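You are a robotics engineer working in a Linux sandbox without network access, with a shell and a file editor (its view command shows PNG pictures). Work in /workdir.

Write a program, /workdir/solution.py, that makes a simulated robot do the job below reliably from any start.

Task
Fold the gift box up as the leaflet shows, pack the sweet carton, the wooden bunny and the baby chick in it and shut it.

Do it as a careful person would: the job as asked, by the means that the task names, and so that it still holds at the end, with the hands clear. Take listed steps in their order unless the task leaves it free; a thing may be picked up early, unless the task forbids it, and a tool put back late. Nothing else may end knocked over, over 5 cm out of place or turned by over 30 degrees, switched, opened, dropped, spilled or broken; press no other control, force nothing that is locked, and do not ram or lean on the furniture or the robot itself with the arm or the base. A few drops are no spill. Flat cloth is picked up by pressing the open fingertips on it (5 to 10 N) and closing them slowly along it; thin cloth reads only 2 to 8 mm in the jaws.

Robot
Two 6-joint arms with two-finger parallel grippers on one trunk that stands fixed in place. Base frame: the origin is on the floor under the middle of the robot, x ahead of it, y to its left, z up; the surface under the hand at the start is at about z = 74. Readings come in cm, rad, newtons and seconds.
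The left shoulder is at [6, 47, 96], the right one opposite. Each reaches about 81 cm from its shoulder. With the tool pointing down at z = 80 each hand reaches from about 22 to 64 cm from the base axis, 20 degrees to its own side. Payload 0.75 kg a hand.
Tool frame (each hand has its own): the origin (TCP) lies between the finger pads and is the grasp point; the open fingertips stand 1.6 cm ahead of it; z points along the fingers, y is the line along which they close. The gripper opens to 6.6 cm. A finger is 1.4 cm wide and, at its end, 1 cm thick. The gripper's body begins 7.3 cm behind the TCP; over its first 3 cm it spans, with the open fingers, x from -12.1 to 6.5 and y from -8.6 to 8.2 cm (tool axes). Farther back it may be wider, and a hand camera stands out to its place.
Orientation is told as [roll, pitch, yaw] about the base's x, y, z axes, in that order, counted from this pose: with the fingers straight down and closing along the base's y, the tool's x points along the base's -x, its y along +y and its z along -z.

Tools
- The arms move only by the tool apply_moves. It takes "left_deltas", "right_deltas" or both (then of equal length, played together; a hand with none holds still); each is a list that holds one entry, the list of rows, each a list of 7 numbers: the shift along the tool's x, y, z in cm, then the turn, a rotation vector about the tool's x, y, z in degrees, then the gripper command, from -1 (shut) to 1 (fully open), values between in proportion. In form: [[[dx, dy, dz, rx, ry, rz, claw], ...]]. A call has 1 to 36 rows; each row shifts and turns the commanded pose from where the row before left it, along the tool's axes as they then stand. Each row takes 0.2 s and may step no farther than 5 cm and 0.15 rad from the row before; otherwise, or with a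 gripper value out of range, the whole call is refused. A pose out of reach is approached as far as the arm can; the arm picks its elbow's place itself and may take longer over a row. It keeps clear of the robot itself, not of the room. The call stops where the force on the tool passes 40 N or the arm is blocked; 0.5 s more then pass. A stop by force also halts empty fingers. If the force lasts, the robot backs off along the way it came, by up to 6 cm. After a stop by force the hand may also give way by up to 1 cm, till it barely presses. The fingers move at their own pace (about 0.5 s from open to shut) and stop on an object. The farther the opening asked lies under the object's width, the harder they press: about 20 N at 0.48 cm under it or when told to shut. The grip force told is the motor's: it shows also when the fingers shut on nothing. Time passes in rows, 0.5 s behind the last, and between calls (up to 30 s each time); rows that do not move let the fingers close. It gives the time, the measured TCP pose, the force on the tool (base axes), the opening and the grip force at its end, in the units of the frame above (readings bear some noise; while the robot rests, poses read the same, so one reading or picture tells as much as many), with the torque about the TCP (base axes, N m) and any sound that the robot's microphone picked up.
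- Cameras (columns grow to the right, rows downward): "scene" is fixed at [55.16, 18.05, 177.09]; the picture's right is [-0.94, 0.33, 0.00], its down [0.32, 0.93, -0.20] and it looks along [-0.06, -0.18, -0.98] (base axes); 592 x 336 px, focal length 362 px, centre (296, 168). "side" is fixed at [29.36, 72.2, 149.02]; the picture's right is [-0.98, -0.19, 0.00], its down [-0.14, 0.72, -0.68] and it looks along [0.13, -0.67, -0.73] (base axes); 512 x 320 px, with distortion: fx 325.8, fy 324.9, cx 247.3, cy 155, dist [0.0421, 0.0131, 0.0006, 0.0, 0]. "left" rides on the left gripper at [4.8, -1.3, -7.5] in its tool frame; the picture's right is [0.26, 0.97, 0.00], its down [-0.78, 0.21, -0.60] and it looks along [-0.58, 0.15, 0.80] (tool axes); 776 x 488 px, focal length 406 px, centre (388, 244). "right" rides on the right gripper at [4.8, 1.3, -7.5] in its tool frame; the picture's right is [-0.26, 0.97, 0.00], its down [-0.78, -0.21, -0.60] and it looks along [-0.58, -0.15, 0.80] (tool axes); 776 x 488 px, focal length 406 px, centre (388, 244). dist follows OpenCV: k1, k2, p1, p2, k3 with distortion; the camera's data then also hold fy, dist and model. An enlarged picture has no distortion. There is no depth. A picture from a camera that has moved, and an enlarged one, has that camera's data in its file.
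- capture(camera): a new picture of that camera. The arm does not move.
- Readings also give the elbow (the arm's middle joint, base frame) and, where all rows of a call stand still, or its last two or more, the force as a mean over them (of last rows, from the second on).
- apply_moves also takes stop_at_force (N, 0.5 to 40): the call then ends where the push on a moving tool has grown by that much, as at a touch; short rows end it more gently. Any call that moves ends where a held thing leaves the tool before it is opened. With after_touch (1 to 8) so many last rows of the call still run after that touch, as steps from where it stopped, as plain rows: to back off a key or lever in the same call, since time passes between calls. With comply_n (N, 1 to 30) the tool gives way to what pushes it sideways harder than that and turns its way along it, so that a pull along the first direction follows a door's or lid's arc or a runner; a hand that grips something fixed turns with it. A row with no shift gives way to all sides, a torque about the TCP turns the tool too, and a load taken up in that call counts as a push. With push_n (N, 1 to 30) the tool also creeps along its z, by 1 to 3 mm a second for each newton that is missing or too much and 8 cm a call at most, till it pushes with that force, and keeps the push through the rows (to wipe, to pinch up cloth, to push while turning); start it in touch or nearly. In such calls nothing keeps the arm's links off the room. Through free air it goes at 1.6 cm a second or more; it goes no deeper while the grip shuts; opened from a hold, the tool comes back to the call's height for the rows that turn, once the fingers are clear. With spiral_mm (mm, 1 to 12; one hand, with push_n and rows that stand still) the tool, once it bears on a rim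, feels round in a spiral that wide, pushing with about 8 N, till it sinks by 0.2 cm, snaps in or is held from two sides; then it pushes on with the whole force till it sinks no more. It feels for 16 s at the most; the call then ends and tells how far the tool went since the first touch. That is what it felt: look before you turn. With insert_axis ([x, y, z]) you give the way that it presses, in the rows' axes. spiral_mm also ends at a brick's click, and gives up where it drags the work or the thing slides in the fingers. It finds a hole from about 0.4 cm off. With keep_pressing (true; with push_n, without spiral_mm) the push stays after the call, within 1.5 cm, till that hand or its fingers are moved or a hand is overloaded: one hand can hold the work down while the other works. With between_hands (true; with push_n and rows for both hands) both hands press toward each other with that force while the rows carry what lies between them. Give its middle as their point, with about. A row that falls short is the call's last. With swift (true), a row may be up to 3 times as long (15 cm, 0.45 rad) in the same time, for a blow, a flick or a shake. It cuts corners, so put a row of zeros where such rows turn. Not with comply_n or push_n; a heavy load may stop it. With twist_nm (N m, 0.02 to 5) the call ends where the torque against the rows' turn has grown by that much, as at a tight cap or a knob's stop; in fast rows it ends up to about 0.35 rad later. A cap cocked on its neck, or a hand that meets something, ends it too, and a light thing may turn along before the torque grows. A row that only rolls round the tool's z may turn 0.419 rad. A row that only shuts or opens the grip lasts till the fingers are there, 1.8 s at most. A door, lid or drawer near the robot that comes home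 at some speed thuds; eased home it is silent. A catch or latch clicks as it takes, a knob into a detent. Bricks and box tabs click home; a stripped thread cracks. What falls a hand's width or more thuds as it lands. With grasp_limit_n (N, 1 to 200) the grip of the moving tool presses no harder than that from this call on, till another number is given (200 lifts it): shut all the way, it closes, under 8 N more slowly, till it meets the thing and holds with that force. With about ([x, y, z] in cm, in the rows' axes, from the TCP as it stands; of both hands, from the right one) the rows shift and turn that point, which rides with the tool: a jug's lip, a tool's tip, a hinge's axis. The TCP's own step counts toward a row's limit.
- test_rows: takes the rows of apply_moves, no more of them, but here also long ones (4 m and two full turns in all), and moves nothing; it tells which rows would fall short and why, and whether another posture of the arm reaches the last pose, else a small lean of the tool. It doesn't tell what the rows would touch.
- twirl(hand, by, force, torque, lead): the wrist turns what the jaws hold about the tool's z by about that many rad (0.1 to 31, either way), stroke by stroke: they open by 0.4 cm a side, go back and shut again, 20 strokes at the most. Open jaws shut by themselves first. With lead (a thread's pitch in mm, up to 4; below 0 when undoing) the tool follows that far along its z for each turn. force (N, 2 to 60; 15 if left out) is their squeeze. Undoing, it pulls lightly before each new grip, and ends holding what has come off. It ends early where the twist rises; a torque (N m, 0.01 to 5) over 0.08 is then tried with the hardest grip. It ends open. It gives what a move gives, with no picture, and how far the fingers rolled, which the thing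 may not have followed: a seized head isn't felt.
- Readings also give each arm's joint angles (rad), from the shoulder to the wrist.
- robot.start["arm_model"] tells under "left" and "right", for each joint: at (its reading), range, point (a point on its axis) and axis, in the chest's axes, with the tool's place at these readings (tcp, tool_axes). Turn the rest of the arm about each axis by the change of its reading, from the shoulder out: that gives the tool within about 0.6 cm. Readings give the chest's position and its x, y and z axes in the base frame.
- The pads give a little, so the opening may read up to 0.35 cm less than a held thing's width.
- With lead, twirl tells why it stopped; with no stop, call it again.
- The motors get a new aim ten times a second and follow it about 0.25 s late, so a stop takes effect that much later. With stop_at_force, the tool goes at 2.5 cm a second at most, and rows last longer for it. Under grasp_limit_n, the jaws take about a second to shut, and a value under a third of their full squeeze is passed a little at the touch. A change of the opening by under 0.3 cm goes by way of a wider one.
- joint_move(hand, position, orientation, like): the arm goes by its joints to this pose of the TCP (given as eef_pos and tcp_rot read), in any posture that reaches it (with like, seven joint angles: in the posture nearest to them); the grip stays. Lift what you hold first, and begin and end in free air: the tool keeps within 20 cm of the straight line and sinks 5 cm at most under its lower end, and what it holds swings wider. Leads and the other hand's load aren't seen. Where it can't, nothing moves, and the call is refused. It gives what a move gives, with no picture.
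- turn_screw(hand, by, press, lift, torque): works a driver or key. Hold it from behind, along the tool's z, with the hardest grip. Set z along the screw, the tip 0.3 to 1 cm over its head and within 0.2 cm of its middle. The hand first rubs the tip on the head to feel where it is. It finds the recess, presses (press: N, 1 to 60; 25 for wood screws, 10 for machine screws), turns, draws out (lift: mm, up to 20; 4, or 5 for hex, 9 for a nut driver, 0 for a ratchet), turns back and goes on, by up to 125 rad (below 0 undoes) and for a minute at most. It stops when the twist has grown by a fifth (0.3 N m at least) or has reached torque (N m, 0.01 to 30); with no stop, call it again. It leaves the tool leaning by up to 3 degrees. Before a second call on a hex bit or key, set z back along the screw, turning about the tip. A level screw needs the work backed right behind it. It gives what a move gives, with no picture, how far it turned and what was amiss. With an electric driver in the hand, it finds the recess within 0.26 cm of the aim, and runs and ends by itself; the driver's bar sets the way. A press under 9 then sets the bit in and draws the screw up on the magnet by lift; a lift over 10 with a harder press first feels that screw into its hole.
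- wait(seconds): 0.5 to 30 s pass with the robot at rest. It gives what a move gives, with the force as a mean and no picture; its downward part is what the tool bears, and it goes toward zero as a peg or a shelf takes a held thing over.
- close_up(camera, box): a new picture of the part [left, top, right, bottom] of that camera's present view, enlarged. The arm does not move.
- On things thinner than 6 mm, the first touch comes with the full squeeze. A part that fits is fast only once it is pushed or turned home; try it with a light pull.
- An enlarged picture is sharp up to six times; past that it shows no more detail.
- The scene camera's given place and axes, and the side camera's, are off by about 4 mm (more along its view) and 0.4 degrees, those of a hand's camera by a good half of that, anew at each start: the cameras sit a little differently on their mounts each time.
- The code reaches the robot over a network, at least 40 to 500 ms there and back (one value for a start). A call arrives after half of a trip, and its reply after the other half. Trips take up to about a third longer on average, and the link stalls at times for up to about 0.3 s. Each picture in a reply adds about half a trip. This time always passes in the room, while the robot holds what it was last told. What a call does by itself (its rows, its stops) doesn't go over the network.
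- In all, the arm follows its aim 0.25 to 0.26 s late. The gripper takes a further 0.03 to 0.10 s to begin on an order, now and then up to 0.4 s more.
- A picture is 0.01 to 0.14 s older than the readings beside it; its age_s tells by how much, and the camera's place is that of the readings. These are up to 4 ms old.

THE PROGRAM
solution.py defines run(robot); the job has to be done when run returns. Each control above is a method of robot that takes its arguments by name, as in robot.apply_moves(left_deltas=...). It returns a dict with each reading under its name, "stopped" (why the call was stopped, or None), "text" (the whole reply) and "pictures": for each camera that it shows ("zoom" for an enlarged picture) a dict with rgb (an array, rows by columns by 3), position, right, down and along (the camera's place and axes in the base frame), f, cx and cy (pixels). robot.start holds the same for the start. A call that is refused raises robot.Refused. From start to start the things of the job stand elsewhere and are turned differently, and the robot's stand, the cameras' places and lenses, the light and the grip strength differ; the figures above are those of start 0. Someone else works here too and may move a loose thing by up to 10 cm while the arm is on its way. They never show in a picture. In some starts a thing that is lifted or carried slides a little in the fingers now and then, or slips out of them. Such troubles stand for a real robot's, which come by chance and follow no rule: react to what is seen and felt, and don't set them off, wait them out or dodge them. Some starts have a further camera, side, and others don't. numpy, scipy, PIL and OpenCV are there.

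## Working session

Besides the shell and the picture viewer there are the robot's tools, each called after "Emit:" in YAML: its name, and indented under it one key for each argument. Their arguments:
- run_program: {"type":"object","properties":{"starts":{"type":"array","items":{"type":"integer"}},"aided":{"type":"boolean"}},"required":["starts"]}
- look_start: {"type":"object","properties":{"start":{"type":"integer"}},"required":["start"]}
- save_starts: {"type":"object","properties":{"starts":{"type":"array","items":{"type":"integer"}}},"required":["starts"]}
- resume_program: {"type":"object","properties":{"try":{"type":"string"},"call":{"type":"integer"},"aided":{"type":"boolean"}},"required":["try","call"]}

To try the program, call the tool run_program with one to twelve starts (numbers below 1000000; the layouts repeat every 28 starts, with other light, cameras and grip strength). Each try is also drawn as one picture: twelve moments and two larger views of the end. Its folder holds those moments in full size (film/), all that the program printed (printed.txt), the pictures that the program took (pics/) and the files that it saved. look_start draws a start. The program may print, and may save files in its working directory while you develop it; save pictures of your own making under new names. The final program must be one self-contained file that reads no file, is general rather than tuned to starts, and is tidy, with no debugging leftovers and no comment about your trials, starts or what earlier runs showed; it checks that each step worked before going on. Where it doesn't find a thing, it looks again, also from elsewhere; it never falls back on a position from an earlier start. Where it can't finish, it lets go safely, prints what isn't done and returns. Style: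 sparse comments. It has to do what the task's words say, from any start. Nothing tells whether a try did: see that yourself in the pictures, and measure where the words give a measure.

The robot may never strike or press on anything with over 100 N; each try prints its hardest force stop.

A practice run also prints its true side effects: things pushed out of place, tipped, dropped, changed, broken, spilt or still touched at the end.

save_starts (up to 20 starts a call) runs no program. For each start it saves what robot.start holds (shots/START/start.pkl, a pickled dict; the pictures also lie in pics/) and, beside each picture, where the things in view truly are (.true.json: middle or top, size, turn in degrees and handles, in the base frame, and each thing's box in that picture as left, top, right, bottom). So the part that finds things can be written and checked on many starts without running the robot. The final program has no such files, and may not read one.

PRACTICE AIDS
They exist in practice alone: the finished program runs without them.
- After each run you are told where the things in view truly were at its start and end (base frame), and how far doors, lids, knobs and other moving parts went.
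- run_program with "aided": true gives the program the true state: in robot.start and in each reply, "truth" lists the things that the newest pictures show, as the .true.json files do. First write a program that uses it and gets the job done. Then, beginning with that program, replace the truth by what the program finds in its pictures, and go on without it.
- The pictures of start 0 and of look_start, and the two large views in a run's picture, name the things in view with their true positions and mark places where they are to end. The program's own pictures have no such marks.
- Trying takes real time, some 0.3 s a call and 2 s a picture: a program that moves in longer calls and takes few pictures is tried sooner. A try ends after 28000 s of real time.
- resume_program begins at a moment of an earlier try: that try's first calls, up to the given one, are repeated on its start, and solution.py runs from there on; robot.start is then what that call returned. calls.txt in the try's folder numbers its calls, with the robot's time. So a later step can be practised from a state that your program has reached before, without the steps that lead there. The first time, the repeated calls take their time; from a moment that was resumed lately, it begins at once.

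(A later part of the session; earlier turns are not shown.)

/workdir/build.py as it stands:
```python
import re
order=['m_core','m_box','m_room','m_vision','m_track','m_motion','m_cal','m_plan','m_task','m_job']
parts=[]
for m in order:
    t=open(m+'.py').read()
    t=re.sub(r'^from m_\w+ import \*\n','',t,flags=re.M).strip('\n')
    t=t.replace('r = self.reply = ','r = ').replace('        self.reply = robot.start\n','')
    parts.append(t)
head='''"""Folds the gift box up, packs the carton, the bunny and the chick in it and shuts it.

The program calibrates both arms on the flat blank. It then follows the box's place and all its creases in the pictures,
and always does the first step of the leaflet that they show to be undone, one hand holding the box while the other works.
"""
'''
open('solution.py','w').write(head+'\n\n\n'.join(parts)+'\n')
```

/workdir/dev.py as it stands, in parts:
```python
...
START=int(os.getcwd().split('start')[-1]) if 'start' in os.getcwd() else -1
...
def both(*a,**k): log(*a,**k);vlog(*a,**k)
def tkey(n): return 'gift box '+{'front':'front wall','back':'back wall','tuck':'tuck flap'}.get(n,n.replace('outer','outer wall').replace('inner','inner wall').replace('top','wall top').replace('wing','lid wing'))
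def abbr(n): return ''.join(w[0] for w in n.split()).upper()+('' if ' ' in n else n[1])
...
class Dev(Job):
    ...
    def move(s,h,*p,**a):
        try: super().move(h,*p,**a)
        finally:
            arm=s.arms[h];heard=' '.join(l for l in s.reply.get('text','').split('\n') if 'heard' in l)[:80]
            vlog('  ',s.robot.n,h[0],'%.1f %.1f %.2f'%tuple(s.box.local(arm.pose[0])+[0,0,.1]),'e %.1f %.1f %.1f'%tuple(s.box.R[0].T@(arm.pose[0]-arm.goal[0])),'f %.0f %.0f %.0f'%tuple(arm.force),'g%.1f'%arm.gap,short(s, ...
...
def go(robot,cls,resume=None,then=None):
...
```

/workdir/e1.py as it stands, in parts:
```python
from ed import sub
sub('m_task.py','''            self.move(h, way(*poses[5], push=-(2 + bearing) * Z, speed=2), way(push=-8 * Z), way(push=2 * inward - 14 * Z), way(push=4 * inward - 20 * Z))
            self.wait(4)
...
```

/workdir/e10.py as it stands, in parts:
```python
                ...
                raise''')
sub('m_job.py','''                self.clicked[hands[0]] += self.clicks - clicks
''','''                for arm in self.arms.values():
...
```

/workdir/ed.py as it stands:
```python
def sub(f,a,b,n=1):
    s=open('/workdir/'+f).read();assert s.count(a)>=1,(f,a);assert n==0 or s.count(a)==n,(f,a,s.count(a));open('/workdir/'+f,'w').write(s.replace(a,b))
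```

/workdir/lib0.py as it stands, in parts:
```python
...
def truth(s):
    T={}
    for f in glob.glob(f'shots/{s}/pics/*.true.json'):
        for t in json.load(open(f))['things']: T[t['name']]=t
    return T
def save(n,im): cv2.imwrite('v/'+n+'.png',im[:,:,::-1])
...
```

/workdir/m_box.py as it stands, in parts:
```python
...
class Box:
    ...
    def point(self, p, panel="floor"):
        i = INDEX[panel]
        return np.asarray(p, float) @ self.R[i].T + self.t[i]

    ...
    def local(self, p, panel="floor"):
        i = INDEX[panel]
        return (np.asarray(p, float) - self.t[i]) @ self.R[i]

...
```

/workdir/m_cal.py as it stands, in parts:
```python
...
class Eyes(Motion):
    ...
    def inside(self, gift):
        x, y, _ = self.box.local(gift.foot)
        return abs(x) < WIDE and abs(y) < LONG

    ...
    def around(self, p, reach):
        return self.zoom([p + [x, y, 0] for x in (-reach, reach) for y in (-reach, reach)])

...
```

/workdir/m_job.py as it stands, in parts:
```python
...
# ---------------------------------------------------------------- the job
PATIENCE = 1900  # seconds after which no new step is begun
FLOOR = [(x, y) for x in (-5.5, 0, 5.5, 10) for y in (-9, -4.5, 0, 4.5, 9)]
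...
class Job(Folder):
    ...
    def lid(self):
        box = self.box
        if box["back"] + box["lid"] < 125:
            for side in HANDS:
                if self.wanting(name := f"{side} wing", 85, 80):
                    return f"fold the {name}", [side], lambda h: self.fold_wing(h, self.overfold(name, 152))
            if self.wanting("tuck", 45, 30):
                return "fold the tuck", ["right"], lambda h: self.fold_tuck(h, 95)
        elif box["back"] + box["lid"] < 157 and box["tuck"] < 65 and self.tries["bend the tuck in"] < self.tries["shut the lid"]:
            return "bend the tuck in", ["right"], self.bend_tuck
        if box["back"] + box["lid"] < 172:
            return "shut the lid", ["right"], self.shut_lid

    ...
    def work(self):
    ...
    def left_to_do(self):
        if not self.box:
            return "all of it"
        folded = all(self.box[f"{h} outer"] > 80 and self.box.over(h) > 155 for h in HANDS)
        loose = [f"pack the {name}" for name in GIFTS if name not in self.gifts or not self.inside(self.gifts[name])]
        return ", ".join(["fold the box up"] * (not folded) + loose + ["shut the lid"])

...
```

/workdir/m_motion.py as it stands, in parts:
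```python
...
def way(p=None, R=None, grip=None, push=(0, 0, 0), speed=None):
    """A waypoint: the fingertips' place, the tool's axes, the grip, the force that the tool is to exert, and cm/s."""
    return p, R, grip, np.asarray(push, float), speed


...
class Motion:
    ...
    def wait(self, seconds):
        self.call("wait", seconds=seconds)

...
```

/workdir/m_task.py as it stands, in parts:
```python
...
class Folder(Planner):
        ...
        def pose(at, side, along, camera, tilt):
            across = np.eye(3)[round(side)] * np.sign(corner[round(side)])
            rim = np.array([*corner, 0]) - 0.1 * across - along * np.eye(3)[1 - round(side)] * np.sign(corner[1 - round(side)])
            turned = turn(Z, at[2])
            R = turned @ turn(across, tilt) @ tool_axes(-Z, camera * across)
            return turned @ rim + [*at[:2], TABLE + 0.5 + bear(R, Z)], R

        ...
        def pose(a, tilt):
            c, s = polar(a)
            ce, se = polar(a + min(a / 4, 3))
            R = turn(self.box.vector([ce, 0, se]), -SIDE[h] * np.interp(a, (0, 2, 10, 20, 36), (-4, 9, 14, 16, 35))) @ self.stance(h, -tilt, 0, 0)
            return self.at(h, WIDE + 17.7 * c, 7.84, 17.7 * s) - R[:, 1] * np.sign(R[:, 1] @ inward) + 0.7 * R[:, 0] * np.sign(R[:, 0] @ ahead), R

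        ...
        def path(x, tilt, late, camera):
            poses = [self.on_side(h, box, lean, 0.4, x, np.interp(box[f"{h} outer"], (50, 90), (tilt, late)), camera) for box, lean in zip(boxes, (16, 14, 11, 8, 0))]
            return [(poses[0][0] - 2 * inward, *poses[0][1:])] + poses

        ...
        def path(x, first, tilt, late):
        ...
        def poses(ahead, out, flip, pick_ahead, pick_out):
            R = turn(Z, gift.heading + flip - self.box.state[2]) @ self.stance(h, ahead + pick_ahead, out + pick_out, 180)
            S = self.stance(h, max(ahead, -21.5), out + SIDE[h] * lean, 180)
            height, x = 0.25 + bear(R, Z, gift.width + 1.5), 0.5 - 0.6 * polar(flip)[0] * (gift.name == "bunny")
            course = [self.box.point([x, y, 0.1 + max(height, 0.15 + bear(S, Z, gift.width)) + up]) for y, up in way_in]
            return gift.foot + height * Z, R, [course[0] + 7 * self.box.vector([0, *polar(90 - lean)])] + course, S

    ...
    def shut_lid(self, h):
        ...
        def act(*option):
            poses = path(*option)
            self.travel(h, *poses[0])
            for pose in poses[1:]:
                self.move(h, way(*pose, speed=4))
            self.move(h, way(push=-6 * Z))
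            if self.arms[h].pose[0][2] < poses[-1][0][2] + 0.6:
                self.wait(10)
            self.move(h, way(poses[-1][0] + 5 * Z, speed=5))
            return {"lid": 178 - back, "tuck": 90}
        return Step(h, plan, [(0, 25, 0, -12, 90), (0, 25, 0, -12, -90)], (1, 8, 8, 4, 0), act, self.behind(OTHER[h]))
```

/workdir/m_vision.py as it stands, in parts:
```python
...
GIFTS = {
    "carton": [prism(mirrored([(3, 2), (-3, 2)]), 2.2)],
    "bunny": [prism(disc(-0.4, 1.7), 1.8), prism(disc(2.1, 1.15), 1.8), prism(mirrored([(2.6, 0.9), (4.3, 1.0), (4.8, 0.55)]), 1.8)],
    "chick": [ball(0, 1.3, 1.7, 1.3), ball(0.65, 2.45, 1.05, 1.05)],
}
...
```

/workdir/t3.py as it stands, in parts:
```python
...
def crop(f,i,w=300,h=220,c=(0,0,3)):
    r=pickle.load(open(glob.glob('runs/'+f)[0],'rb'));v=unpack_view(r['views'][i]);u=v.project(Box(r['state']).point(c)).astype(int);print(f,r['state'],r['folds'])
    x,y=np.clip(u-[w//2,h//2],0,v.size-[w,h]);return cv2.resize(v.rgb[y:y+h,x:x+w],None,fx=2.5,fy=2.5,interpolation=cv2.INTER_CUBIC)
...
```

View /workdir/v/pre086.png

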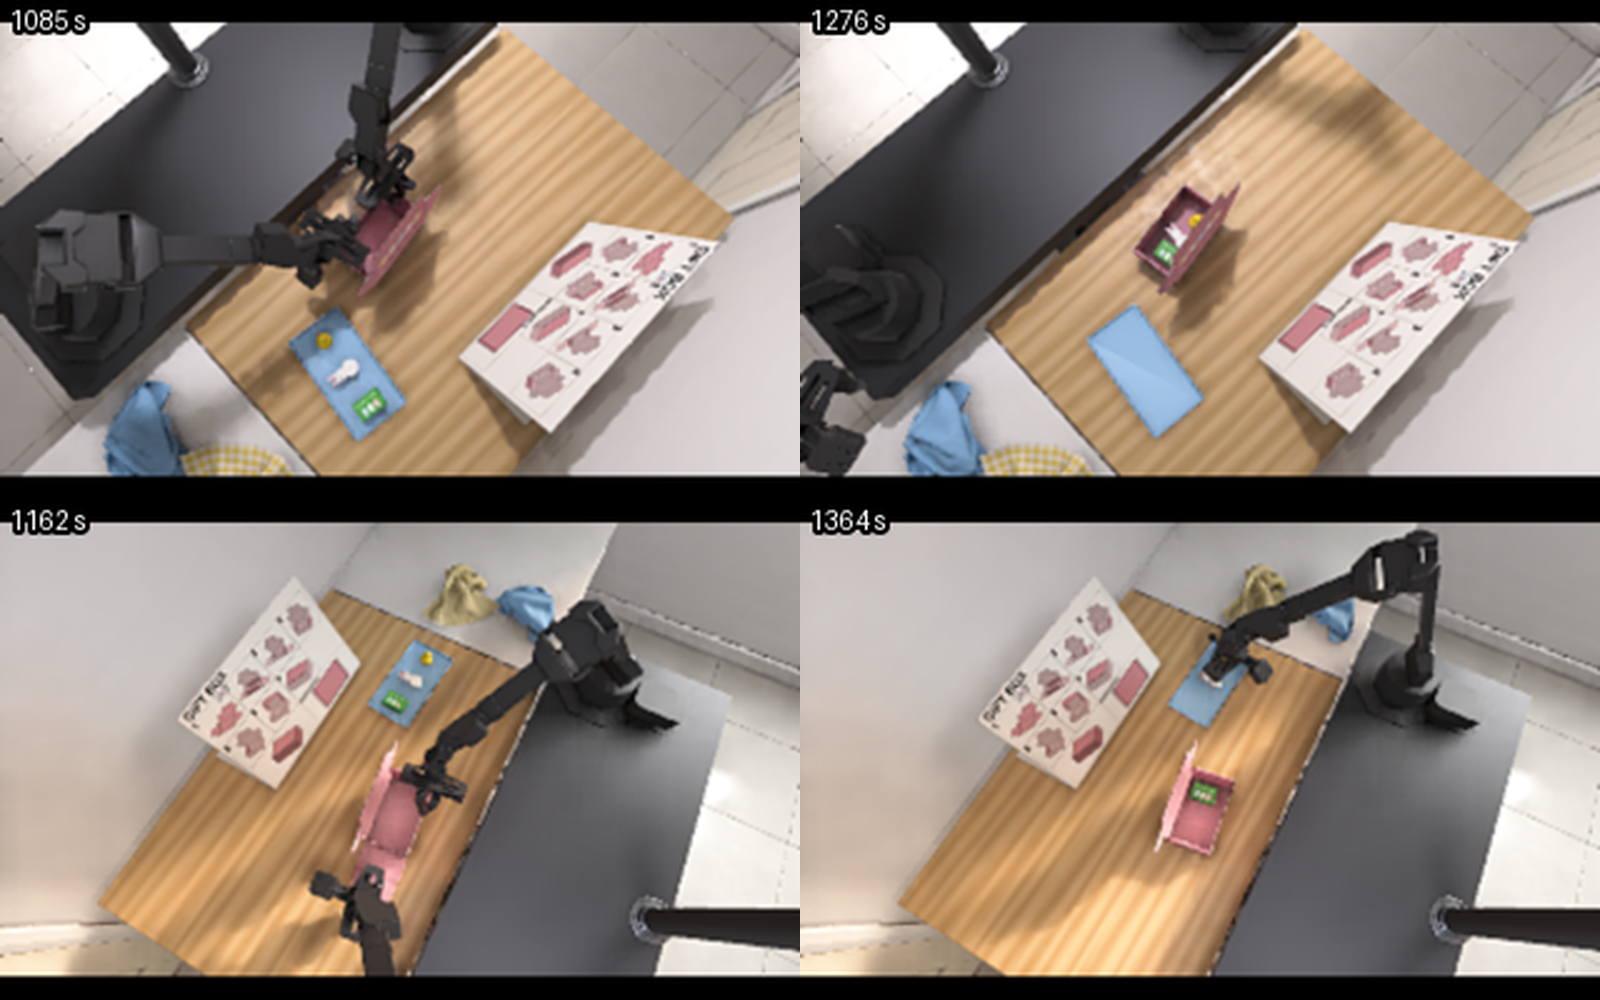

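```bash
cd /workdir; python3 - <<'E'
from ed import sub
sub('m_job.py','PATIENCE = 1900','PATIENCE = 3000')
sub('m_job.py','''        if box["back"] + box["lid"] < 172:
            return "shut''','''        if box["back"] + box["lid"] < (177 if self.tries["shut the lid"] < 2 else 172):
            return "shut''')
sub('m_job.py','''        loose = [f"pack the {name}" for name in GIFTS if name not in self.gifts or not self.inside(self.gifts[name])]
''','''        loose = [f"pack the {name}" for name in GIFTS if not (self.packed or name in self.gifts and self.inside(self.gifts[name]))]
''')
sub('m_task.py','''            self.move(h, way(push=-6 * Z))
            if self.arms[h].pose[0][2] < poses[-1][0][2] + 0.6:
                self.wait(10)
''','''            self.move(h, way(push=-6 * Z))
            if 0.1 < self.arms[h].pose[0][2] - poses[-1][0][2] < 0.9:
                self.move(h, way(push=-12 * Z), way(push=-12 * Z))
            if self.arms[h].pose[0][2] < poses[-1][0][2] + 0.6:
                self.wait(10)
''')
E
python3 build.py; mkdir -p snap/087; cp solution.py m_*.py snap/087/; diff snap/086/solution.py snap/087/solution.py
cat > solution.py <<F
import sys;sys.path.insert(0,'/workdir')
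from dev import *
END=$(date -d '12:51:30' +%s)
class Up(BaseException): pass
class Probe(Aided):
    def ckpt(s): pass
    def record(s,*a): pass
    def exact(s,tag):
        T=s.robot.truth
        both('\n   ',tag,'%ds'%s.robot.t,*['%s%.1f'%(abbr(n),T[tkey(n)]['now']) for n in('back','lid','tuck','front','left wing','right wing') if tkey(n) in T],'z%.2f f%.0f'%(s.box.local(s.arms['right'].pose[0])[2],s.arms['right'].force[2]),end='')
    def call(s,name,**a):
        if time.time()>END: raise Up()
        r=super().call(name,**a)
        if s.tries['shut the lid'] and s.box and 'gift box lid' in s.robot.truth and s.robot.truth['gift box lid']['now']>70 and name in('apply_moves','wait'): s.exact(name[:4])
        return r
    def packing(s):
        return None if START in (4069,4084) else super().packing()
def then(M):
    M.work();both('\nFINISHED')
    for i in range(2):
        M.around(M.box.point([0,0,3]),12);M.wait(15)
def run(robot):
    try: go(robot,Probe,then=then)
    except Up: both('\nCUT')
F
timeout 100 python3 fake.py 4 | tail -3; python3 -c "import solution; print(solution.END, solution.Probe)"
```

```text
2074a2075,2076
>             if 0.1 < self.arms[h].pose[0][2] - poses[-1][0][2] < 0.9:
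>                 self.move(h, way(push=-12 * Z), way(push=-12 * Z))
2083c2085
< PATIENCE = 1900  # seconds after which no new step is begun
---
> PATIENCE = 3000  # seconds after which no new step is begun
2286c2288
<         if box["back"] + box["lid"] < 172:
---
>         if box["back"] + box["lid"] < (177 if self.tries["shut the lid"] < 2 else 172):
2339c2341
<         loose = [f"pack the {name}" for name in GIFTS if name not in self.gifts or not self.inside(self.gifts[name])]
---
>         loose = [f"pack the {name}" for name in GIFTS if not (self.packed or name in self.gifts and self.inside(self.gifts[name]))]
0 s: fold the tuck
0 s: shut the lid
   done sim 1158 cpu 15
1797943890 <class 'solution.Probe'>
```

Emit:
run_program:
  starts: [4056,4041,4084,4069,4035]
  aided: true

```text
start 4056: the program ran to its end; ended at 1411 s after 550 calls; force stops 0; side effects: none; picture: runs/087_start4056/film.png
truly, at the start (base frame, cm): gift box middle [36.8, 11.9, 74.1], turned -114.0 degrees; sweet carton middle [58.1, -22.1, 75.5], turned -98.0 degrees; gift box inside top [37.1, 11.8, 74.2], turned -114.0 degrees; wooden bunny middle [49.9, -21.4, 75.3], turned 172.0 degrees; baby chick middle [42.0, -19.9, 76.1], turned -98.0 degrees; gift box front wall middle [29.2, 15.3, 74.1], turned to 0.0 degrees (shut 90.0, open 0.0); gift box right front ear middle [24.8, 5.0, 74.1], turned to -0.0 degrees (shut 90.0, open 0.0); gift box right outer wall middle [31.9, 0.9, 74.1], turned to -0.0 degrees (shut 90.0, open 0.0); gift box left front ear middle [33.8, 25.5, 74.1], turned to -0.0 degrees (shut 90.0, open 0.0); gift tray middle [50.2, -21.0, 74.5], turned -98.0 degrees; gift box back wall middle [44.4, 8.6, 74.1], turned to -0.0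 degrees (shut 90.0, open 0.0); gift box left outer wall middle [41.7, 23.0, 74.1], turned to -0.0 degrees (shut 90.0, open 0.0); gift box right wall top middle [30.6, -2.1, 74.1], turned to 0.0 degrees (shut 90.0, open 0.0); gift box right back ear middle [39.7, -1.6, 74.1], turned to 0.0 degrees (shut 90.0, open 0.0); gift box left wall top middle [43.0, 26.0, 74.1], turned to 0.0 degrees (shut 90.0, open 0.0); gift box right inner wall middle [29.3, -5.0, 74.1], turned to 0.0 degrees (shut 90.0, open 0.0)
truly, at the end (base frame, cm): gift box middle [33.6, 2.7, 74.1], turned -78.0 degrees; sweet carton middle [35.4, -1.8, 75.3], turned -168.0 degrees; gift box inside top [34.0, 2.7, 74.2], turned -78.0 degrees; wooden bunny middle [33.7, 2.5, 75.1], turned 96.0 degrees; baby chick middle [33.5, 8.0, 75.9], turned 174.0 degrees; gift box left wall top middle [31.8, 11.4, 80.1], turned to 91.5 degrees (shut 90.0, open 0.0); gift box right wall top middle [35.4, -6.0, 80.1], turned to 88.9 degrees (shut 90.0, open 0.0); gift box right front ear middle [32.4, -6.6, 77.0], turned to 89.5 degrees (shut 90.0, open 0.0); gift box left outer wall middle [31.8, 11.6, 77.1], turned to 89.5 degrees (shut 90.0, open 0.0); gift box left lid wing middle [32.4, 10.9, 77.6], turned to 89.0 degrees (shut 90.0, open 0.0); gift box right outer wall middle [35.5, -6.2, 77.1], turned to 89.5 degrees (shut 90.0, open 0.0); gift box left back ear middle [35.0, 12.0, 77.1], turned to 89.4 degrees (shut 90.0, open 0.0); gift box left inner wall middle [31.9, 11.1, 77.1], turned to 87.8 degrees (shut 90.0, open 0.0); gift box right inner wall middle [35.4, -5.7, 77.2], turned to 90.4 degrees (shut 90.0, open 0.0); gift box right lid wing middle [35.8, -5.3, 77.6], turned to 91.0 degrees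 (shut 90.0, open 0.0); gift box left front ear middle [28.8, 10.7, 77.0], turned to 89.5 degrees (shut 90.0, open 0.0)
truly, parts that move: gift box front wall turns from 90 (shut) to 0 (open) degrees: 0 at the start, 0 to 139.2 on the way, 88.6 at the end; gift box right front ear turns from 90 (shut) to 0 (open) degrees: -0 at the start, -1.4 to 147 on the way, 89.5 at the end; gift box right outer wall turns from 90 (shut) to 0 (open) degrees: -0 at the start, -0.1 to 90.6 on the way, 89.5 at the end; gift box left front ear turns from 90 (shut) to 0 (open) degrees: -0 at the start, -1.4 to 149.6 on the way, 89.5 at the end; gift box back wall turns from 90 (shut) to 0 (open) degrees: -0 at the start, -0 to 90.7 on the way, 85.8 at the end; gift box left outer wall turns from 90 (shut) to 0 (open) degrees: -0 at the start, -0.9 to 90.4 on the way, 89.5 at the end; gift box right wall top turns from 90 (shut) to 0 (open) degrees: 0 at the start, -0.5 to 96.8 on the way, 88.9 at the end; gift box right back ear turns from 90 (shut) to 0 (open) degrees: 0 at the start, -6.4 to 150.6 on the way, 89.4 at the end
75 s: lift the back wall
130 s: lift the back wall
169 s: raise the back wall
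216 s: raise the back wall
246 s: move the box for the front wall
282 s: lift the front wall
331 s: fold the back
379 s: fold the front
  That went wrong: the left hand fell short.
410 s: fold the front
451 s: move the box for the right side
487 s: fold the left back ear
529 s: fold the left front ear
558 s: fold the right back ear
602 s: fold the right front ear
640 s: square the back wall
673 s: lift the right side
697 s: raise the right side
719 s: crease the right side
756 s: roll the right side in
797 s: move the box for the rest
832 s: lift the left side
870 s: raise the left side
892 s: crease the left side
930 s: roll the left side in
1002 s: pack the carton
1069 s: pack the bunny
1135 s: pack the chick
1204 s: fold the left wing
1246 s: fold the right wing
1292 s: fold the tuck
1335 s: shut the lid

start 4041: the program ran to its end; ended at 1610 s after 584 calls; force stops 0; side effects: none; picture: runs/087_start4041/film.png
truly, at the start (base frame, cm): gift box middle [35.7, 10.9, 74.1], turned -107.0 degrees; sweet carton middle [51.1, -23.2, 75.5], turned -4.0 degrees; gift box inside top [36.1, 10.8, 74.2], turned -107.0 degrees; wooden bunny middle [50.9, -31.4, 75.3], turned -94.0 degrees; baby chick middle [49.9, -39.4, 76.1], turned -4.0 degrees; gift box right outer wall middle [32.1, -0.6, 74.1], turned to -0.0 degrees (shut 90.0, open 0.0); gift box right back ear middle [40.2, -2.2, 74.1], turned to 0.0 degrees (shut 90.0, open 0.0); gift box right wall top middle [31.1, -3.7, 74.1], turned to 0.0 degrees (shut 90.0, open 0.0); gift box back wall middle [43.7, 8.4, 74.1], turned to -0.0 degrees (shut 90.0, open 0.0); gift box right front ear middle [24.6, 2.7, 74.1], turned to -0.0 degrees (shut 90.0, open 0.0); gift box right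 inner wall middle [30.2, -6.8, 74.1], turned to 0.0 degrees (shut 90.0, open 0.0); gift box front wall middle [27.8, 13.4, 74.1], turned to 0.0 degrees (shut 90.0, open 0.0); gift box right lid wing middle [48.5, -4.1, 74.1], turned to 0.0 degrees (shut 90.0, open 0.0); gift box lid middle [51.6, 6.0, 74.1], turned to -0.0 degrees (shut 90.0, open 0.0); gift box left outer wall middle [39.3, 22.5, 74.1], turned to -0.0 degrees (shut 90.0, open 0.0); gift box left back ear middle [46.9, 19.1, 74.1], turned to 0.0 degrees (shut 90.0, open 0.0)
truly, at the end (base frame, cm): gift box middle [34.4, 2.4, 74.1], turned -78.0 degrees; sweet carton middle [36.0, -2.2, 75.3], turned 13.0 degrees; gift box inside top [34.8, 2.5, 74.2], turned -78.0 degrees; wooden bunny middle [36.2, 2.3, 75.1], turned -66.0 degrees; baby chick middle [34.1, 7.4, 75.9], turned 164.0 degrees; gift box right wall top middle [36.2, -6.3, 80.1], turned to 89.5 degrees (shut 90.0, open 0.0); gift box left wall top middle [32.5, 11.1, 80.1], turned to 88.5 degrees (shut 90.0, open 0.0); gift box right front ear middle [33.2, -6.9, 77.0], turned to 89.5 degrees (shut 90.0, open 0.0); gift box right outer wall middle [36.2, -6.5, 77.1], turned to 89.5 degrees (shut 90.0, open 0.0); gift box left outer wall middle [32.5, 11.3, 77.1], turned to 89.5 degrees (shut 90.0, open 0.0); gift box left lid wing middle [33.2, 10.6, 77.6], turned to 89.6 degrees (shut 90.0, open 0.0); gift box right inner wall middle [36.1, -6.0, 77.2], turned to 89.8 degrees (shut 90.0, open 0.0); gift box right lid wing middle [36.5, -5.4, 77.6], turned to 92.8 degrees (shut 90.0, open 0.0); gift box left back ear middle [35.7, 11.7, 77.1], turned to 89.4 degrees (shut 90.0, open 0.0); gift box left inner wall middle [32.6, 10.8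, 77.2], turned to 90.8 degrees (shut 90.0, open 0.0); gift box left front ear middle [29.6, 10.5, 77.0], turned to 89.5 degrees (shut 90.0, open 0.0)
truly, parts that move: gift box right outer wall turns from 90 (shut) to 0 (open) degrees: -0 at the start, -0.1 to 90.5 on the way, 89.5 at the end; gift box right back ear turns from 90 (shut) to 0 (open) degrees: 0 at the start, -6.4 to 150.6 on the way, 89.4 at the end; gift box right wall top turns from 90 (shut) to 0 (open) degrees: 0 at the start, -0.5 to 99.4 on the way, 89.5 at the end; gift box back wall turns from 90 (shut) to 0 (open) degrees: -0 at the start, -0 to 90.8 on the way, 85.9 at the end; gift box right front ear turns from 90 (shut) to 0 (open) degrees: -0 at the start, -4 to 148.8 on the way, 89.5 at the end; gift box right inner wall turns from 90 (shut) to 0 (open) degrees: 0 at the start, 0 to 108 on the way, 89.8 at the end; gift box front wall turns from 90 (shut) to 0 (open) degrees: 0 at the start, 0 to 141.2 on the way, 89.2 at the end; gift box right lid wing turns from 90 (shut) to 0 (open) degrees: 0 at the start, 0 to 156.3 on the way, 92.8 at the end
88 s: lift the back wall
149 s: lift the back wall
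193 s: lift the back wall
238 s: raise the back wall
  That went wrong: the box has moved.
261 s: lift the back wall
329 s: raise the back wall
379 s: raise the back wall
411 s: move the box for the front wall
451 s: lift the front wall
510 s: fold the back
562 s: fold the front
602 s: move the box for the right side
643 s: fold the left back ear
689 s: fold the left front ear
721 s: fold the right back ear
771 s: fold the right front ear
812 s: square the back wall
847 s: lift the right side
876 s: raise the right side
900 s: crease the right side
940 s: roll the right side in
989 s: move the box for the rest
1027 s: lift the left side
1072 s: lift the left side
1099 s: raise the left side
1124 s: crease the left side
1163 s: roll the left side in
1223 s: pack the carton
1274 s: pack the bunny
1324 s: pack the chick
1379 s: fold the left wing
1426 s: fold the right wing
1478 s: fold the tuck
1526 s: shut the lid

start 4084: the program ran to its end; ended at 1306 s after 476 calls; force stops 0; side effects: none; picture: runs/087_start4084/film.png
truly, at the start (base frame, cm): gift box middle [36.8, 11.9, 74.1], turned -114.0 degrees; sweet carton middle [58.1, -22.1, 75.5], turned -98.0 degrees; gift box inside top [37.2, 11.8, 74.2], turned -114.0 degrees; wooden bunny middle [49.9, -21.4, 75.3], turned 172.0 degrees; baby chick middle [42.0, -19.9, 76.1], turned -98.0 degrees; gift box front wall middle [29.2, 15.3, 74.1], turned to 0.0 degrees (shut 90.0, open 0.0); gift box right front ear middle [24.8, 5.0, 74.1], turned to -0.0 degrees (shut 90.0, open 0.0); gift box right outer wall middle [31.9, 0.9, 74.1], turned to -0.0 degrees (shut 90.0, open 0.0); gift box back wall middle [44.4, 8.5, 74.1], turned to -0.0 degrees (shut 90.0, open 0.0); gift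 box left front ear middle [33.8, 25.5, 74.1], turned to -0.0 degrees (shut 90.0, open 0.0); gift box right wall top middle [30.6, -2.1, 74.1], turned to 0.0 degrees (shut 90.0, open 0.0); gift box left outer wall middle [41.7, 23.0, 74.1], turned to -0.0 degrees (shut 90.0, open 0.0); gift box right back ear middle [39.7, -1.6, 74.1], turned to 0.0 degrees (shut 90.0, open 0.0); gift box right inner wall middle [29.3, -5.0, 74.1], turned to 0.0 degrees (shut 90.0, open 0.0); gift box left back ear middle [48.8, 18.8, 74.1], turned to 0.0 degrees (shut 90.0, open 0.0); gift box left wall top middle [43.0, 25.9, 74.1], turned to 0.0 degrees (shut 90.0, open 0.0)
truly, at the end (base frame, cm): gift box middle [33.0, 4.0, 74.1], turned -86.0 degrees; sweet carton middle [58.1, -22.1, 75.5], turned -98.0 degrees; gift box inside top [33.4, 4.0, 74.2], turned -86.0 degrees; wooden bunny middle [49.9, -21.4, 75.3], turned 172.0 degrees; baby chick middle [42.0, -19.9, 76.1], turned -98.0 degrees; gift box right wall top middle [33.7, -4.9, 80.1], turned to 88.2 degrees (shut 90.0, open 0.0); gift box left wall top middle [32.4, 12.9, 80.1], turned to 88.6 degrees (shut 90.0, open 0.0); gift box right front ear middle [30.7, -5.1, 77.0], turned to 89.5 degrees (shut 90.0, open 0.0); gift box right outer wall middle [33.7, -5.1, 77.1], turned to 89.5 degrees (shut 90.0, open 0.0); gift box right lid wing middle [34.2, -4.2, 77.6], turned to 90.3 degrees (shut 90.0, open 0.0); gift box right inner wall middle [33.7, -4.6, 77.2], turned to 91.2 degrees (shut 90.0, open 0.0); gift box right back ear middle [36.9, -4.6, 77.1], turned to 89.4 degrees (shut 90.0, open 0.0); gift box left outer wall middle [32.4, 13.1, 77.1], turned to 89.5 degrees (shut 90.0, open 0.0); gift box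 left lid wing middle [33.0, 12.3, 77.6], turned to 89.0 degrees (shut 90.0, open 0.0); gift box left front ear middle [29.4, 12.6, 77.0], turned to 89.5 degrees (shut 90.0, open 0.0); gift box left inner wall middle [32.4, 12.6, 77.2], turned to 90.7 degrees (shut 90.0, open 0.0)
truly, parts that move: gift box front wall turns from 90 (shut) to 0 (open) degrees: 0 at the start, 0 to 144.1 on the way, 89.2 at the end; gift box right front ear turns from 90 (shut) to 0 (open) degrees: -0 at the start, -6.7 to 149 on the way, 89.5 at the end; gift box right outer wall turns from 90 (shut) to 0 (open) degrees: -0 at the start, -0.1 to 90.5 on the way, 89.5 at the end; gift box back wall turns from 90 (shut) to 0 (open) degrees: -0 at the start, -0 to 90.8 on the way, 85.6 at the end; gift box left front ear turns from 90 (shut) to 0 (open) degrees: -0 at the start, -6.6 to 149.4 on the way, 89.5 at the end; gift box right wall top turns from 90 (shut) to 0 (open) degrees: 0 at the start, -0.6 to 95.1 on the way, 88.2 at the end; gift box left outer wall turns from 90 (shut) to 0 (open) degrees: -0 at the start, -0.2 to 90.4 on the way, 89.5 at the end; gift box right back ear turns from 90 (shut) to 0 (open) degrees: 0 at the start, -6.4 to 148.5 on the way, 89.4 at the end
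84 s: lift the back wall
144 s: lift the back wall
184 s: lift the back wall
228 s: lift the back wall
269 s: raise the back wall
316 s: raise the back wall
348 s: move the box for the front wall
390 s: lift the front wall
451 s: fold the back
503 s: fold the front
542 s: move the box for the right side
580 s: fold the left back ear
625 s: fold the left front ear
657 s: fold the right back ear
704 s: fold the right front ear
742 s: square the back wall
776 s: lift the right side
802 s: raise the right side
826 s: crease the right side
862 s: roll the right side in
907 s: move the box for the rest
944 s: lift the left side
986 s: raise the left side
1009 s: crease the left side
1046 s: roll the left side in
1084 s: fold the left wing
1130 s: fold the right wing
1179 s: fold the tuck
1225 s: shut the lid

start 4069: the program ran to its end; ended at 1261 s after 515 calls; force stops 0; side effects: none; picture: runs/087_start4069/film.png
truly, at the start (base frame, cm): gift box middle [35.7, 10.9, 74.1], turned -107.0 degrees; sweet carton middle [51.1, -23.3, 75.5], turned -4.0 degrees; gift box inside top [36.1, 10.8, 74.2], turned -107.0 degrees; wooden bunny middle [50.9, -31.5, 75.3], turned -94.0 degrees; baby chick middle [49.9, -39.4, 76.1], turned -4.0 degrees; gift box right outer wall middle [32.1, -0.7, 74.1], turned to -0.0 degrees (shut 90.0, open 0.0); gift box right back ear middle [40.2, -2.2, 74.1], turned to 0.0 degrees (shut 90.0, open 0.0); gift box right wall top middle [31.1, -3.7, 74.1], turned to 0.0 degrees (shut 90.0, open 0.0); gift box back wall middle [43.7, 8.4, 74.1], turned to -0.0 degrees (shut 90.0, open 0.0); gift box right front ear middle [24.6, 2.7, 74.1], turned to -0.0 degrees (shut 90.0, open 0.0); gift box front wall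 middle [27.8, 13.4, 74.1], turned to 0.0 degrees (shut 90.0, open 0.0); gift box right inner wall middle [30.2, -6.8, 74.1], turned to 0.0 degrees (shut 90.0, open 0.0); gift box right lid wing middle [48.5, -4.1, 74.1], turned to 0.0 degrees (shut 90.0, open 0.0); gift tray middle [50.5, -31.2, 74.5], turned -4.0 degrees; gift box lid middle [51.6, 5.9, 74.1], turned to -0.0 degrees (shut 90.0, open 0.0); gift box left outer wall middle [39.3, 22.4, 74.1], turned to -0.0 degrees (shut 90.0, open 0.0)
truly, at the end (base frame, cm): gift box middle [35.3, 2.2, 74.1], turned -84.0 degrees; sweet carton middle [51.1, -23.3, 75.5], turned -4.0 degrees; gift box inside top [35.7, 2.3, 74.2], turned -84.0 degrees; wooden bunny middle [50.9, -31.5, 75.3], turned -94.0 degrees; baby chick middle [49.9, -39.4, 76.1], turned -4.0 degrees; gift box right wall top middle [36.1, -6.6, 80.1], turned to 88.8 degrees (shut 90.0, open 0.0); gift box left wall top middle [34.4, 11.1, 80.1], turned to 90.0 degrees (shut 90.0, open 0.0); gift box right front ear middle [33.1, -6.9, 77.0], turned to 89.5 degrees (shut 90.0, open 0.0); gift box right outer wall middle [36.2, -6.8, 77.1], turned to 89.5 degrees (shut 90.0, open 0.0); gift box right lid wing middle [36.6, -5.8, 77.6], turned to 91.6 degrees (shut 90.0, open 0.0); gift box right inner wall middle [36.1, -6.3, 77.2], turned to 90.5 degrees (shut 90.0, open 0.0); gift box right back ear middle [39.4, -6.3, 77.1], turned to 89.4 degrees (shut 90.0, open 0.0); gift box left outer wall middle [34.4, 11.3, 77.1], turned to 89.5 degrees (shut 90.0, open 0.0); gift box left lid wing middle [35.0, 10.5, 77.6], turned to 90.2 degrees (shut 90.0, open 0.0); gift box left inner wall middle [34.4, 10.8, 77.2], turned to 89.3 degrees (shut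 90.0, open 0.0); gift box left front ear middle [31.3, 10.8, 77.0], turned to 89.5 degrees (shut 90.0, open 0.0)
truly, parts that move: gift box right outer wall turns from 90 (shut) to 0 (open) degrees: -0 at the start, -0.2 to 90.4 on the way, 89.5 at the end; gift box right back ear turns from 90 (shut) to 0 (open) degrees: 0 at the start, -6.4 to 150.5 on the way, 89.4 at the end; gift box right wall top turns from 90 (shut) to 0 (open) degrees: 0 at the start, -0.5 to 95.4 on the way, 88.8 at the end; gift box back wall turns from 90 (shut) to 0 (open) degrees: -0 at the start, -0 to 92.4 on the way, 85.5 at the end; gift box right front ear turns from 90 (shut) to 0 (open) degrees: -0 at the start, -8.1 to 145.5 on the way, 89.5 at the end; gift box front wall turns from 90 (shut) to 0 (open) degrees: 0 at the start, -0.1 to 144.9 on the way, 89.1 at the end; gift box right inner wall turns from 90 (shut) to 0 (open) degrees: 0 at the start, 0 to 108 on the way, 90.5 at the end; gift box right lid wing turns from 90 (shut) to 0 (open) degrees: 0 at the start, 0 to 154.5 on the way, 91.6 at the end
75 s: lift the back wall
129 s: lift the back wall
166 s: lift the back wall
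203 s: lift the back wall
241 s: raise the back wall
284 s: raise the back wall
313 s: move the box for the front wall
346 s: lift the front wall
398 s: fold the back
444 s: fold the front
  That went wrong: the left hand fell short.
474 s: fold the front
512 s: move the box for the right side
546 s: fold the left back ear
587 s: fold the left front ear
616 s: fold the right back ear
661 s: fold the right front ear
699 s: square the back wall
732 s: lift the right side
756 s: raise the right side
778 s: crease the right side
813 s: roll the right side in
856 s: move the box for the rest
891 s: lift the left side
932 s: lift the left side
958 s: raise the left side
980 s: crease the left side
1015 s: roll the left side in
1055 s: fold the left wing
1097 s: fold the right wing
1143 s: fold the tuck
1185 s: shut the lid

start 4035: the program ran to its end; ended at 1317 s after 521 calls; force stops 0; side effects: none; picture: runs/087_start4035/film.png
truly, at the start (base frame, cm): gift box middle [32.3, 2.9, 74.1], turned -105.0 degrees; sweet carton middle [41.2, -26.6, 75.5], turned 18.0 degrees; gift box inside top [32.7, 2.8, 74.2], turned -105.0 degrees; wooden bunny middle [44.2, -34.3, 75.3], turned -72.0 degrees; baby chick middle [46.3, -42.0, 76.1], turned 18.0 degrees; gift box back wall middle [40.4, 0.7, 74.1], turned to -0.0 degrees (shut 90.0, open 0.0); gift box front wall middle [24.3, 5.0, 74.1], turned to 0.0 degrees (shut 90.0, open 0.0); gift box right back ear middle [37.3, -10.1, 74.1], turned to 0.0 degrees (shut 90.0, open 0.0); gift box right outer wall middle [29.2, -8.8, 74.1], turned to -0.0 degrees (shut 90.0, open 0.0); gift box left back ear middle [43.1, 11.5, 74.1], turned to 0.0 degrees (shut 90.0, open 0.0); gift box left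 outer wall middle [35.4, 14.5, 74.1], turned to -0.0 degrees (shut 90.0, open 0.0); gift box lid middle [48.3, -1.4, 74.1], turned to -0.0 degrees (shut 90.0, open 0.0); gift box right wall top middle [28.4, -12.0, 74.1], turned to 0.0 degrees (shut 90.0, open 0.0); gift box right front ear middle [21.5, -5.8, 74.1], turned to -0.0 degrees (shut 90.0, open 0.0); gift box left wall top middle [36.3, 17.7, 74.1], turned to 0.0 degrees (shut 90.0, open 0.0); gift box left front ear middle [27.3, 15.8, 74.1], turned to -0.0 degrees (shut 90.0, open 0.0)
truly, at the end (base frame, cm): gift box middle [36.3, 1.8, 74.1], turned -76.0 degrees; sweet carton middle [37.7, -3.0, 75.3], turned -167.0 degrees; gift box inside top [36.7, 1.9, 74.2], turned -76.0 degrees; wooden bunny middle [36.3, 1.3, 75.1], turned 96.0 degrees; baby chick middle [35.4, 6.9, 75.9], turned -97.0 degrees; gift box right wall top middle [38.5, -6.9, 80.1], turned to 89.5 degrees (shut 90.0, open 0.0); gift box left wall top middle [34.2, 10.4, 80.1], turned to 89.6 degrees (shut 90.0, open 0.0); gift box right front ear middle [35.5, -7.6, 77.0], turned to 89.5 degrees (shut 90.0, open 0.0); gift box right outer wall middle [38.6, -7.1, 77.1], turned to 89.5 degrees (shut 90.0, open 0.0); gift box right lid wing middle [38.7, -6.1, 77.6], turned to 91.9 degrees (shut 90.0, open 0.0); gift box right inner wall middle [38.4, -6.6, 77.2], turned to 89.8 degrees (shut 90.0, open 0.0); gift box left outer wall middle [34.1, 10.6, 77.1], turned to 89.5 degrees (shut 90.0, open 0.0); gift box left lid wing middle [34.7, 9.9, 77.6], turned to 89.0 degrees (shut 90.0, open 0.0); gift box left back ear middle [37.2, 11.1, 77.1], turned to 89.4 degrees (shut 90.0, open 0.0); gift box left inner wall middle [34.2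, 10.1, 77.2], turned to 89.7 degrees (shut 90.0, open 0.0); gift box left front ear middle [31.2, 9.6, 77.0], turned to 89.5 degrees (shut 90.0, open 0.0)
truly, parts that move: gift box back wall turns from 90 (shut) to 0 (open) degrees: -0 at the start, -0 to 90.4 on the way, 86.8 at the end; gift box front wall turns from 90 (shut) to 0 (open) degrees: 0 at the start, 0 to 141.9 on the way, 89 at the end; gift box right back ear turns from 90 (shut) to 0 (open) degrees: 0 at the start, -6.4 to 148.4 on the way, 89.4 at the end; gift box right outer wall turns from 90 (shut) to 0 (open) degrees: -0 at the start, -0 to 91 on the way, 89.5 at the end; gift box left back ear turns from 90 (shut) to 0 (open) degrees: 0 at the start, -1.2 to 143.9 on the way, 89.4 at the end; gift box left outer wall turns from 90 (shut) to 0 (open) degrees: -0 at the start, -0.2 to 90.5 on the way, 89.5 at the end; gift box lid turns from 90 (shut) to 0 (open) degrees: -0 at the start, -1 to 95.5 on the way, 95.4 at the end; gift box right wall top turns from 90 (shut) to 0 (open) degrees: 0 at the start, -0.6 to 96.1 on the way, 89.5 at the end
76 s: lift the back wall
125 s: lift the back wall
162 s: raise the back wall
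206 s: raise the back wall
236 s: move the box for the front wall
273 s: lift the front wall
320 s: fold the back
371 s: fold the front
408 s: fold the left back ear
456 s: fold the left front ear
486 s: fold the right back ear
530 s: fold the right front ear
565 s: square the back wall
597 s: move the box for the right side
630 s: lift the right side
668 s: raise the right side
690 s: crease the right side
728 s: roll the right side in
770 s: move the box for the rest
804 s: lift the left side
839 s: lift the left side
864 s: raise the left side
886 s: crease the left side
920 s: roll the left side in
973 s: pack the carton
1016 s: pack the bunny
1061 s: pack the chick
1111 s: fold the left wing
1153 s: fold the right wing
1199 s: fold the tuck
1241 s: shut the lid
```

```bash
cd /workdir; cp snap/087/solution.py solution.py; for s in 4056 4041 4084 4069 4035; do echo == $s; sed -n '/shut the lid:/,$p' runs/087_start$s/log.txt | cut -c1-140 | tail -16; done; python3 - <<'E'
from PIL import Image
o=Image.new('RGB',(1280,1200))
for i,s in enumerate([4056,4041,4035]):
    o.paste(Image.open(f'runs/087_start{s}/film.png').convert('RGB').crop((0,600,1280,1000)),(0,400*i))
o.save('v/end087.png')
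E
grep -n "^import\|^from\|open(\|pickle\|truth" solution.py; python3 -c "import solution; print(solution.run, solution.PATIENCE)"
```

```text
== 4056
528 1334s cpu43 36m shut the lid: r1.2
    appl 1351s Ba85.8 Li90.5 Tu88.2 Fr88.6 LW88.9 RW91.0 z6.01 f3
    appl 1352s Ba85.8 Li96.5 Tu82.6 Fr88.6 LW88.9 RW91.0 z5.45 f5
    wait 1363s Ba85.8 Li96.4 Tu82.6 Fr88.6 LW88.9 RW91.0 z5.43 f7
    appl 1365s Ba85.8 Li96.4 Tu82.7 Fr88.6 LW89.0 RW91.0 z10.63 f-2
    appl 1371s Ba85.8 Li96.4 Tu82.7 Fr88.6 LW89.0 RW91.0 z21.73 f1 -> Li94 Tu92 box(34.0 2.7 12) !q0.84@544 Tu 92.3/82.7 
    appl 1372s Ba85.8 Li96.4 Tu82.7 Fr88.6 LW89.0 RW91.0 z21.73 f1
    appl 1379s Ba85.8 Li96.4 Tu82.7 Fr88.6 LW89.0 RW91.0 z21.78 f0
FINISHED

    wait 1395s Ba85.8 Li96.4 Tu82.7 Fr88.6 LW89.0 RW91.0 z21.80 f1
    wait 1411s Ba85.8 Li96.4 Tu82.7 Fr88.6 LW89.0 RW91.0 z21.78 f0
DONE
550 1411s cpu44
== 4041
562 1526s cpu49 42m shut the lid: r1.3
    appl 1544s Ba85.8 Li71.7 Tu98.3 Fr89.2 LW89.6 RW92.8 z7.69 f-0
    appl 1546s Ba85.8 Li91.2 Tu87.7 Fr89.2 LW89.6 RW92.8 z5.95 f3
    appl 1547s Ba85.8 Li96.4 Tu82.7 Fr89.2 LW89.6 RW92.8 z5.44 f8
    wait 1558s Ba85.9 Li96.4 Tu82.7 Fr89.2 LW89.6 RW92.8 z5.43 f8
    appl 1560s Ba85.9 Li96.3 Tu82.8 Fr89.2 LW89.6 RW92.8 z10.69 f-3
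    appl 1566s Ba85.9 Li96.3 Tu82.8 Fr89.2 LW89.6 RW92.8 z21.68 f-0 -> Li95 Tu96 box(34.8 2.5 12) !q0.84@578 Tu 95.6/82.8 
    appl 1569s Ba85.9 Li96.3 Tu82.8 Fr89.2 LW89.6 RW92.8 z21.69 f0
    appl 1576s Ba85.9 Li96.3 Tu82.8 Fr89.2 LW89.6 RW92.8 z21.73 f1
FINISHED

    wait 1592s Ba85.9 Li96.3 Tu82.8 Fr89.2 LW89.6 RW92.8 z21.78 f1
    wait 1609s Ba85.9 Li96.3 Tu82.8 Fr89.2 LW89.6 RW92.8 z21.77 f0
DONE
584 1609s cpu49
== 4084
454 1224s cpu36 35m shut the lid: r1.3
    appl 1243s Ba85.5 Li72.3 Tu98.0 Fr89.2 LW88.5 RW90.3 z7.63 f-0
    appl 1244s Ba85.5 Li91.4 Tu87.4 Fr89.2 LW88.9 RW90.3 z5.95 f3
    appl 1245s Ba85.6 Li96.7 Tu82.3 Fr89.2 LW89.0 RW90.3 z5.43 f8
    wait 1256s Ba85.6 Li96.7 Tu82.3 Fr89.2 LW89.0 RW90.3 z5.41 f7
    appl 1257s Ba85.6 Li96.7 Tu82.4 Fr89.2 LW89.0 RW90.3 z10.59 f-2
    appl 1264s Ba85.6 Li96.7 Tu82.4 Fr89.2 LW89.0 RW90.3 z21.50 f1 -> Fr90 Li92 Tu85 box(33.5 4.0 4)
    appl 1266s Ba85.6 Li96.7 Tu82.4 Fr89.2 LW89.0 RW90.3 z21.49 f-0
    appl 1273s Ba85.6 Li96.7 Tu82.4 Fr89.2 LW89.0 RW90.3 z21.56 f0
FINISHED

    wait 1289s Ba85.6 Li96.7 Tu82.4 Fr89.2 LW89.0 RW90.3 z21.56 f-0
    wait 1306s Ba85.6 Li96.7 Tu82.4 Fr89.2 LW89.0 RW90.3 z21.55 f0
DONE
476 1306s cpu37
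== 4069
493 1185s cpu35 33m shut the lid: r1.2
    appl 1200s Ba85.5 Li72.0 Tu97.9 Fr89.1 LW90.2 RW91.6 z7.70 f1
    appl 1201s Ba85.5 Li88.8 Tu89.6 Fr89.1 LW90.2 RW91.6 z6.20 f3
    appl 1202s Ba85.5 Li96.7 Tu82.3 Fr89.1 LW90.2 RW91.6 z5.45 f6
    wait 1213s Ba85.5 Li96.7 Tu82.3 Fr89.1 LW90.2 RW91.6 z5.44 f8
    appl 1214s Ba85.5 Li96.7 Tu82.3 Fr89.1 LW90.2 RW91.6 z10.76 f-2
    appl 1220s Ba85.5 Li96.7 Tu82.3 Fr89.1 LW90.2 RW91.6 z21.35 f1 -> Ba85 Li95 Tu88 box(35.6 2.3 6)
    appl 1222s Ba85.5 Li96.7 Tu82.3 Fr89.1 LW90.2 RW91.6 z21.36 f1
    appl 1229s Ba85.5 Li96.7 Tu82.3 Fr89.1 LW90.2 RW91.6 z21.39 f0
FINISHED

    wait 1245s Ba85.5 Li96.7 Tu82.3 Fr89.1 LW90.2 RW91.6 z21.39 f1
    wait 1261s Ba85.5 Li96.7 Tu82.3 Fr89.1 LW90.2 RW91.6 z21.37 f1
DONE
515 1261s cpu36
== 4035
499 1240s cpu39 35m shut the lid: r1.4
    appl 1257s Ba86.8 Li70.4 Tu99.3 Fr89.0 LW88.5 RW91.9 z7.69 f0
    appl 1258s Ba86.8 Li90.3 Tu88.6 Fr89.0 LW88.9 RW91.9 z5.95 f3
    appl 1259s Ba86.8 Li95.5 Tu83.7 Fr89.0 LW89.0 RW91.9 z5.46 f6
    wait 1269s Ba86.8 Li95.4 Tu83.7 Fr89.0 LW89.0 RW91.9 z5.45 f9
    appl 1271s Ba86.8 Li95.4 Tu83.8 Fr89.0 LW89.0 RW91.9 z10.78 f-2
    appl 1277s Ba86.8 Li95.4 Tu83.8 Fr89.0 LW89.0 RW91.9 z21.64 f1 -> Fr92 Li94 Tu88 box(36.0 1.5 14)
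    appl 1278s Ba86.8 Li95.4 Tu83.8 Fr89.0 LW89.0 RW91.9 z21.65 f1
    appl 1285s Ba86.8 Li95.4 Tu83.8 Fr89.0 LW89.0 RW91.9 z21.69 f0
FINISHED

    wait 1300s Ba86.8 Li95.4 Tu83.8 Fr89.0 LW89.0 RW91.9 z21.70 f1
    wait 1316s Ba86.8 Li95.4 Tu83.8 Fr89.0 LW89.0 RW91.9 z21.68 f1
DONE
521 1316s cpu40
6:import math
7:import os
8:import re
9:from collections import Counter
10:from contextlib import suppress
11:from functools import cache, lru_cache
15:import cv2
16:import numpy as np
17:from scipy.ndimage import map_coordinates
18:from scipy.optimize import least_squares
19:from scipy.spatial.transform import Rotation
<function run at 0x7fc6314b4360> 3000
```

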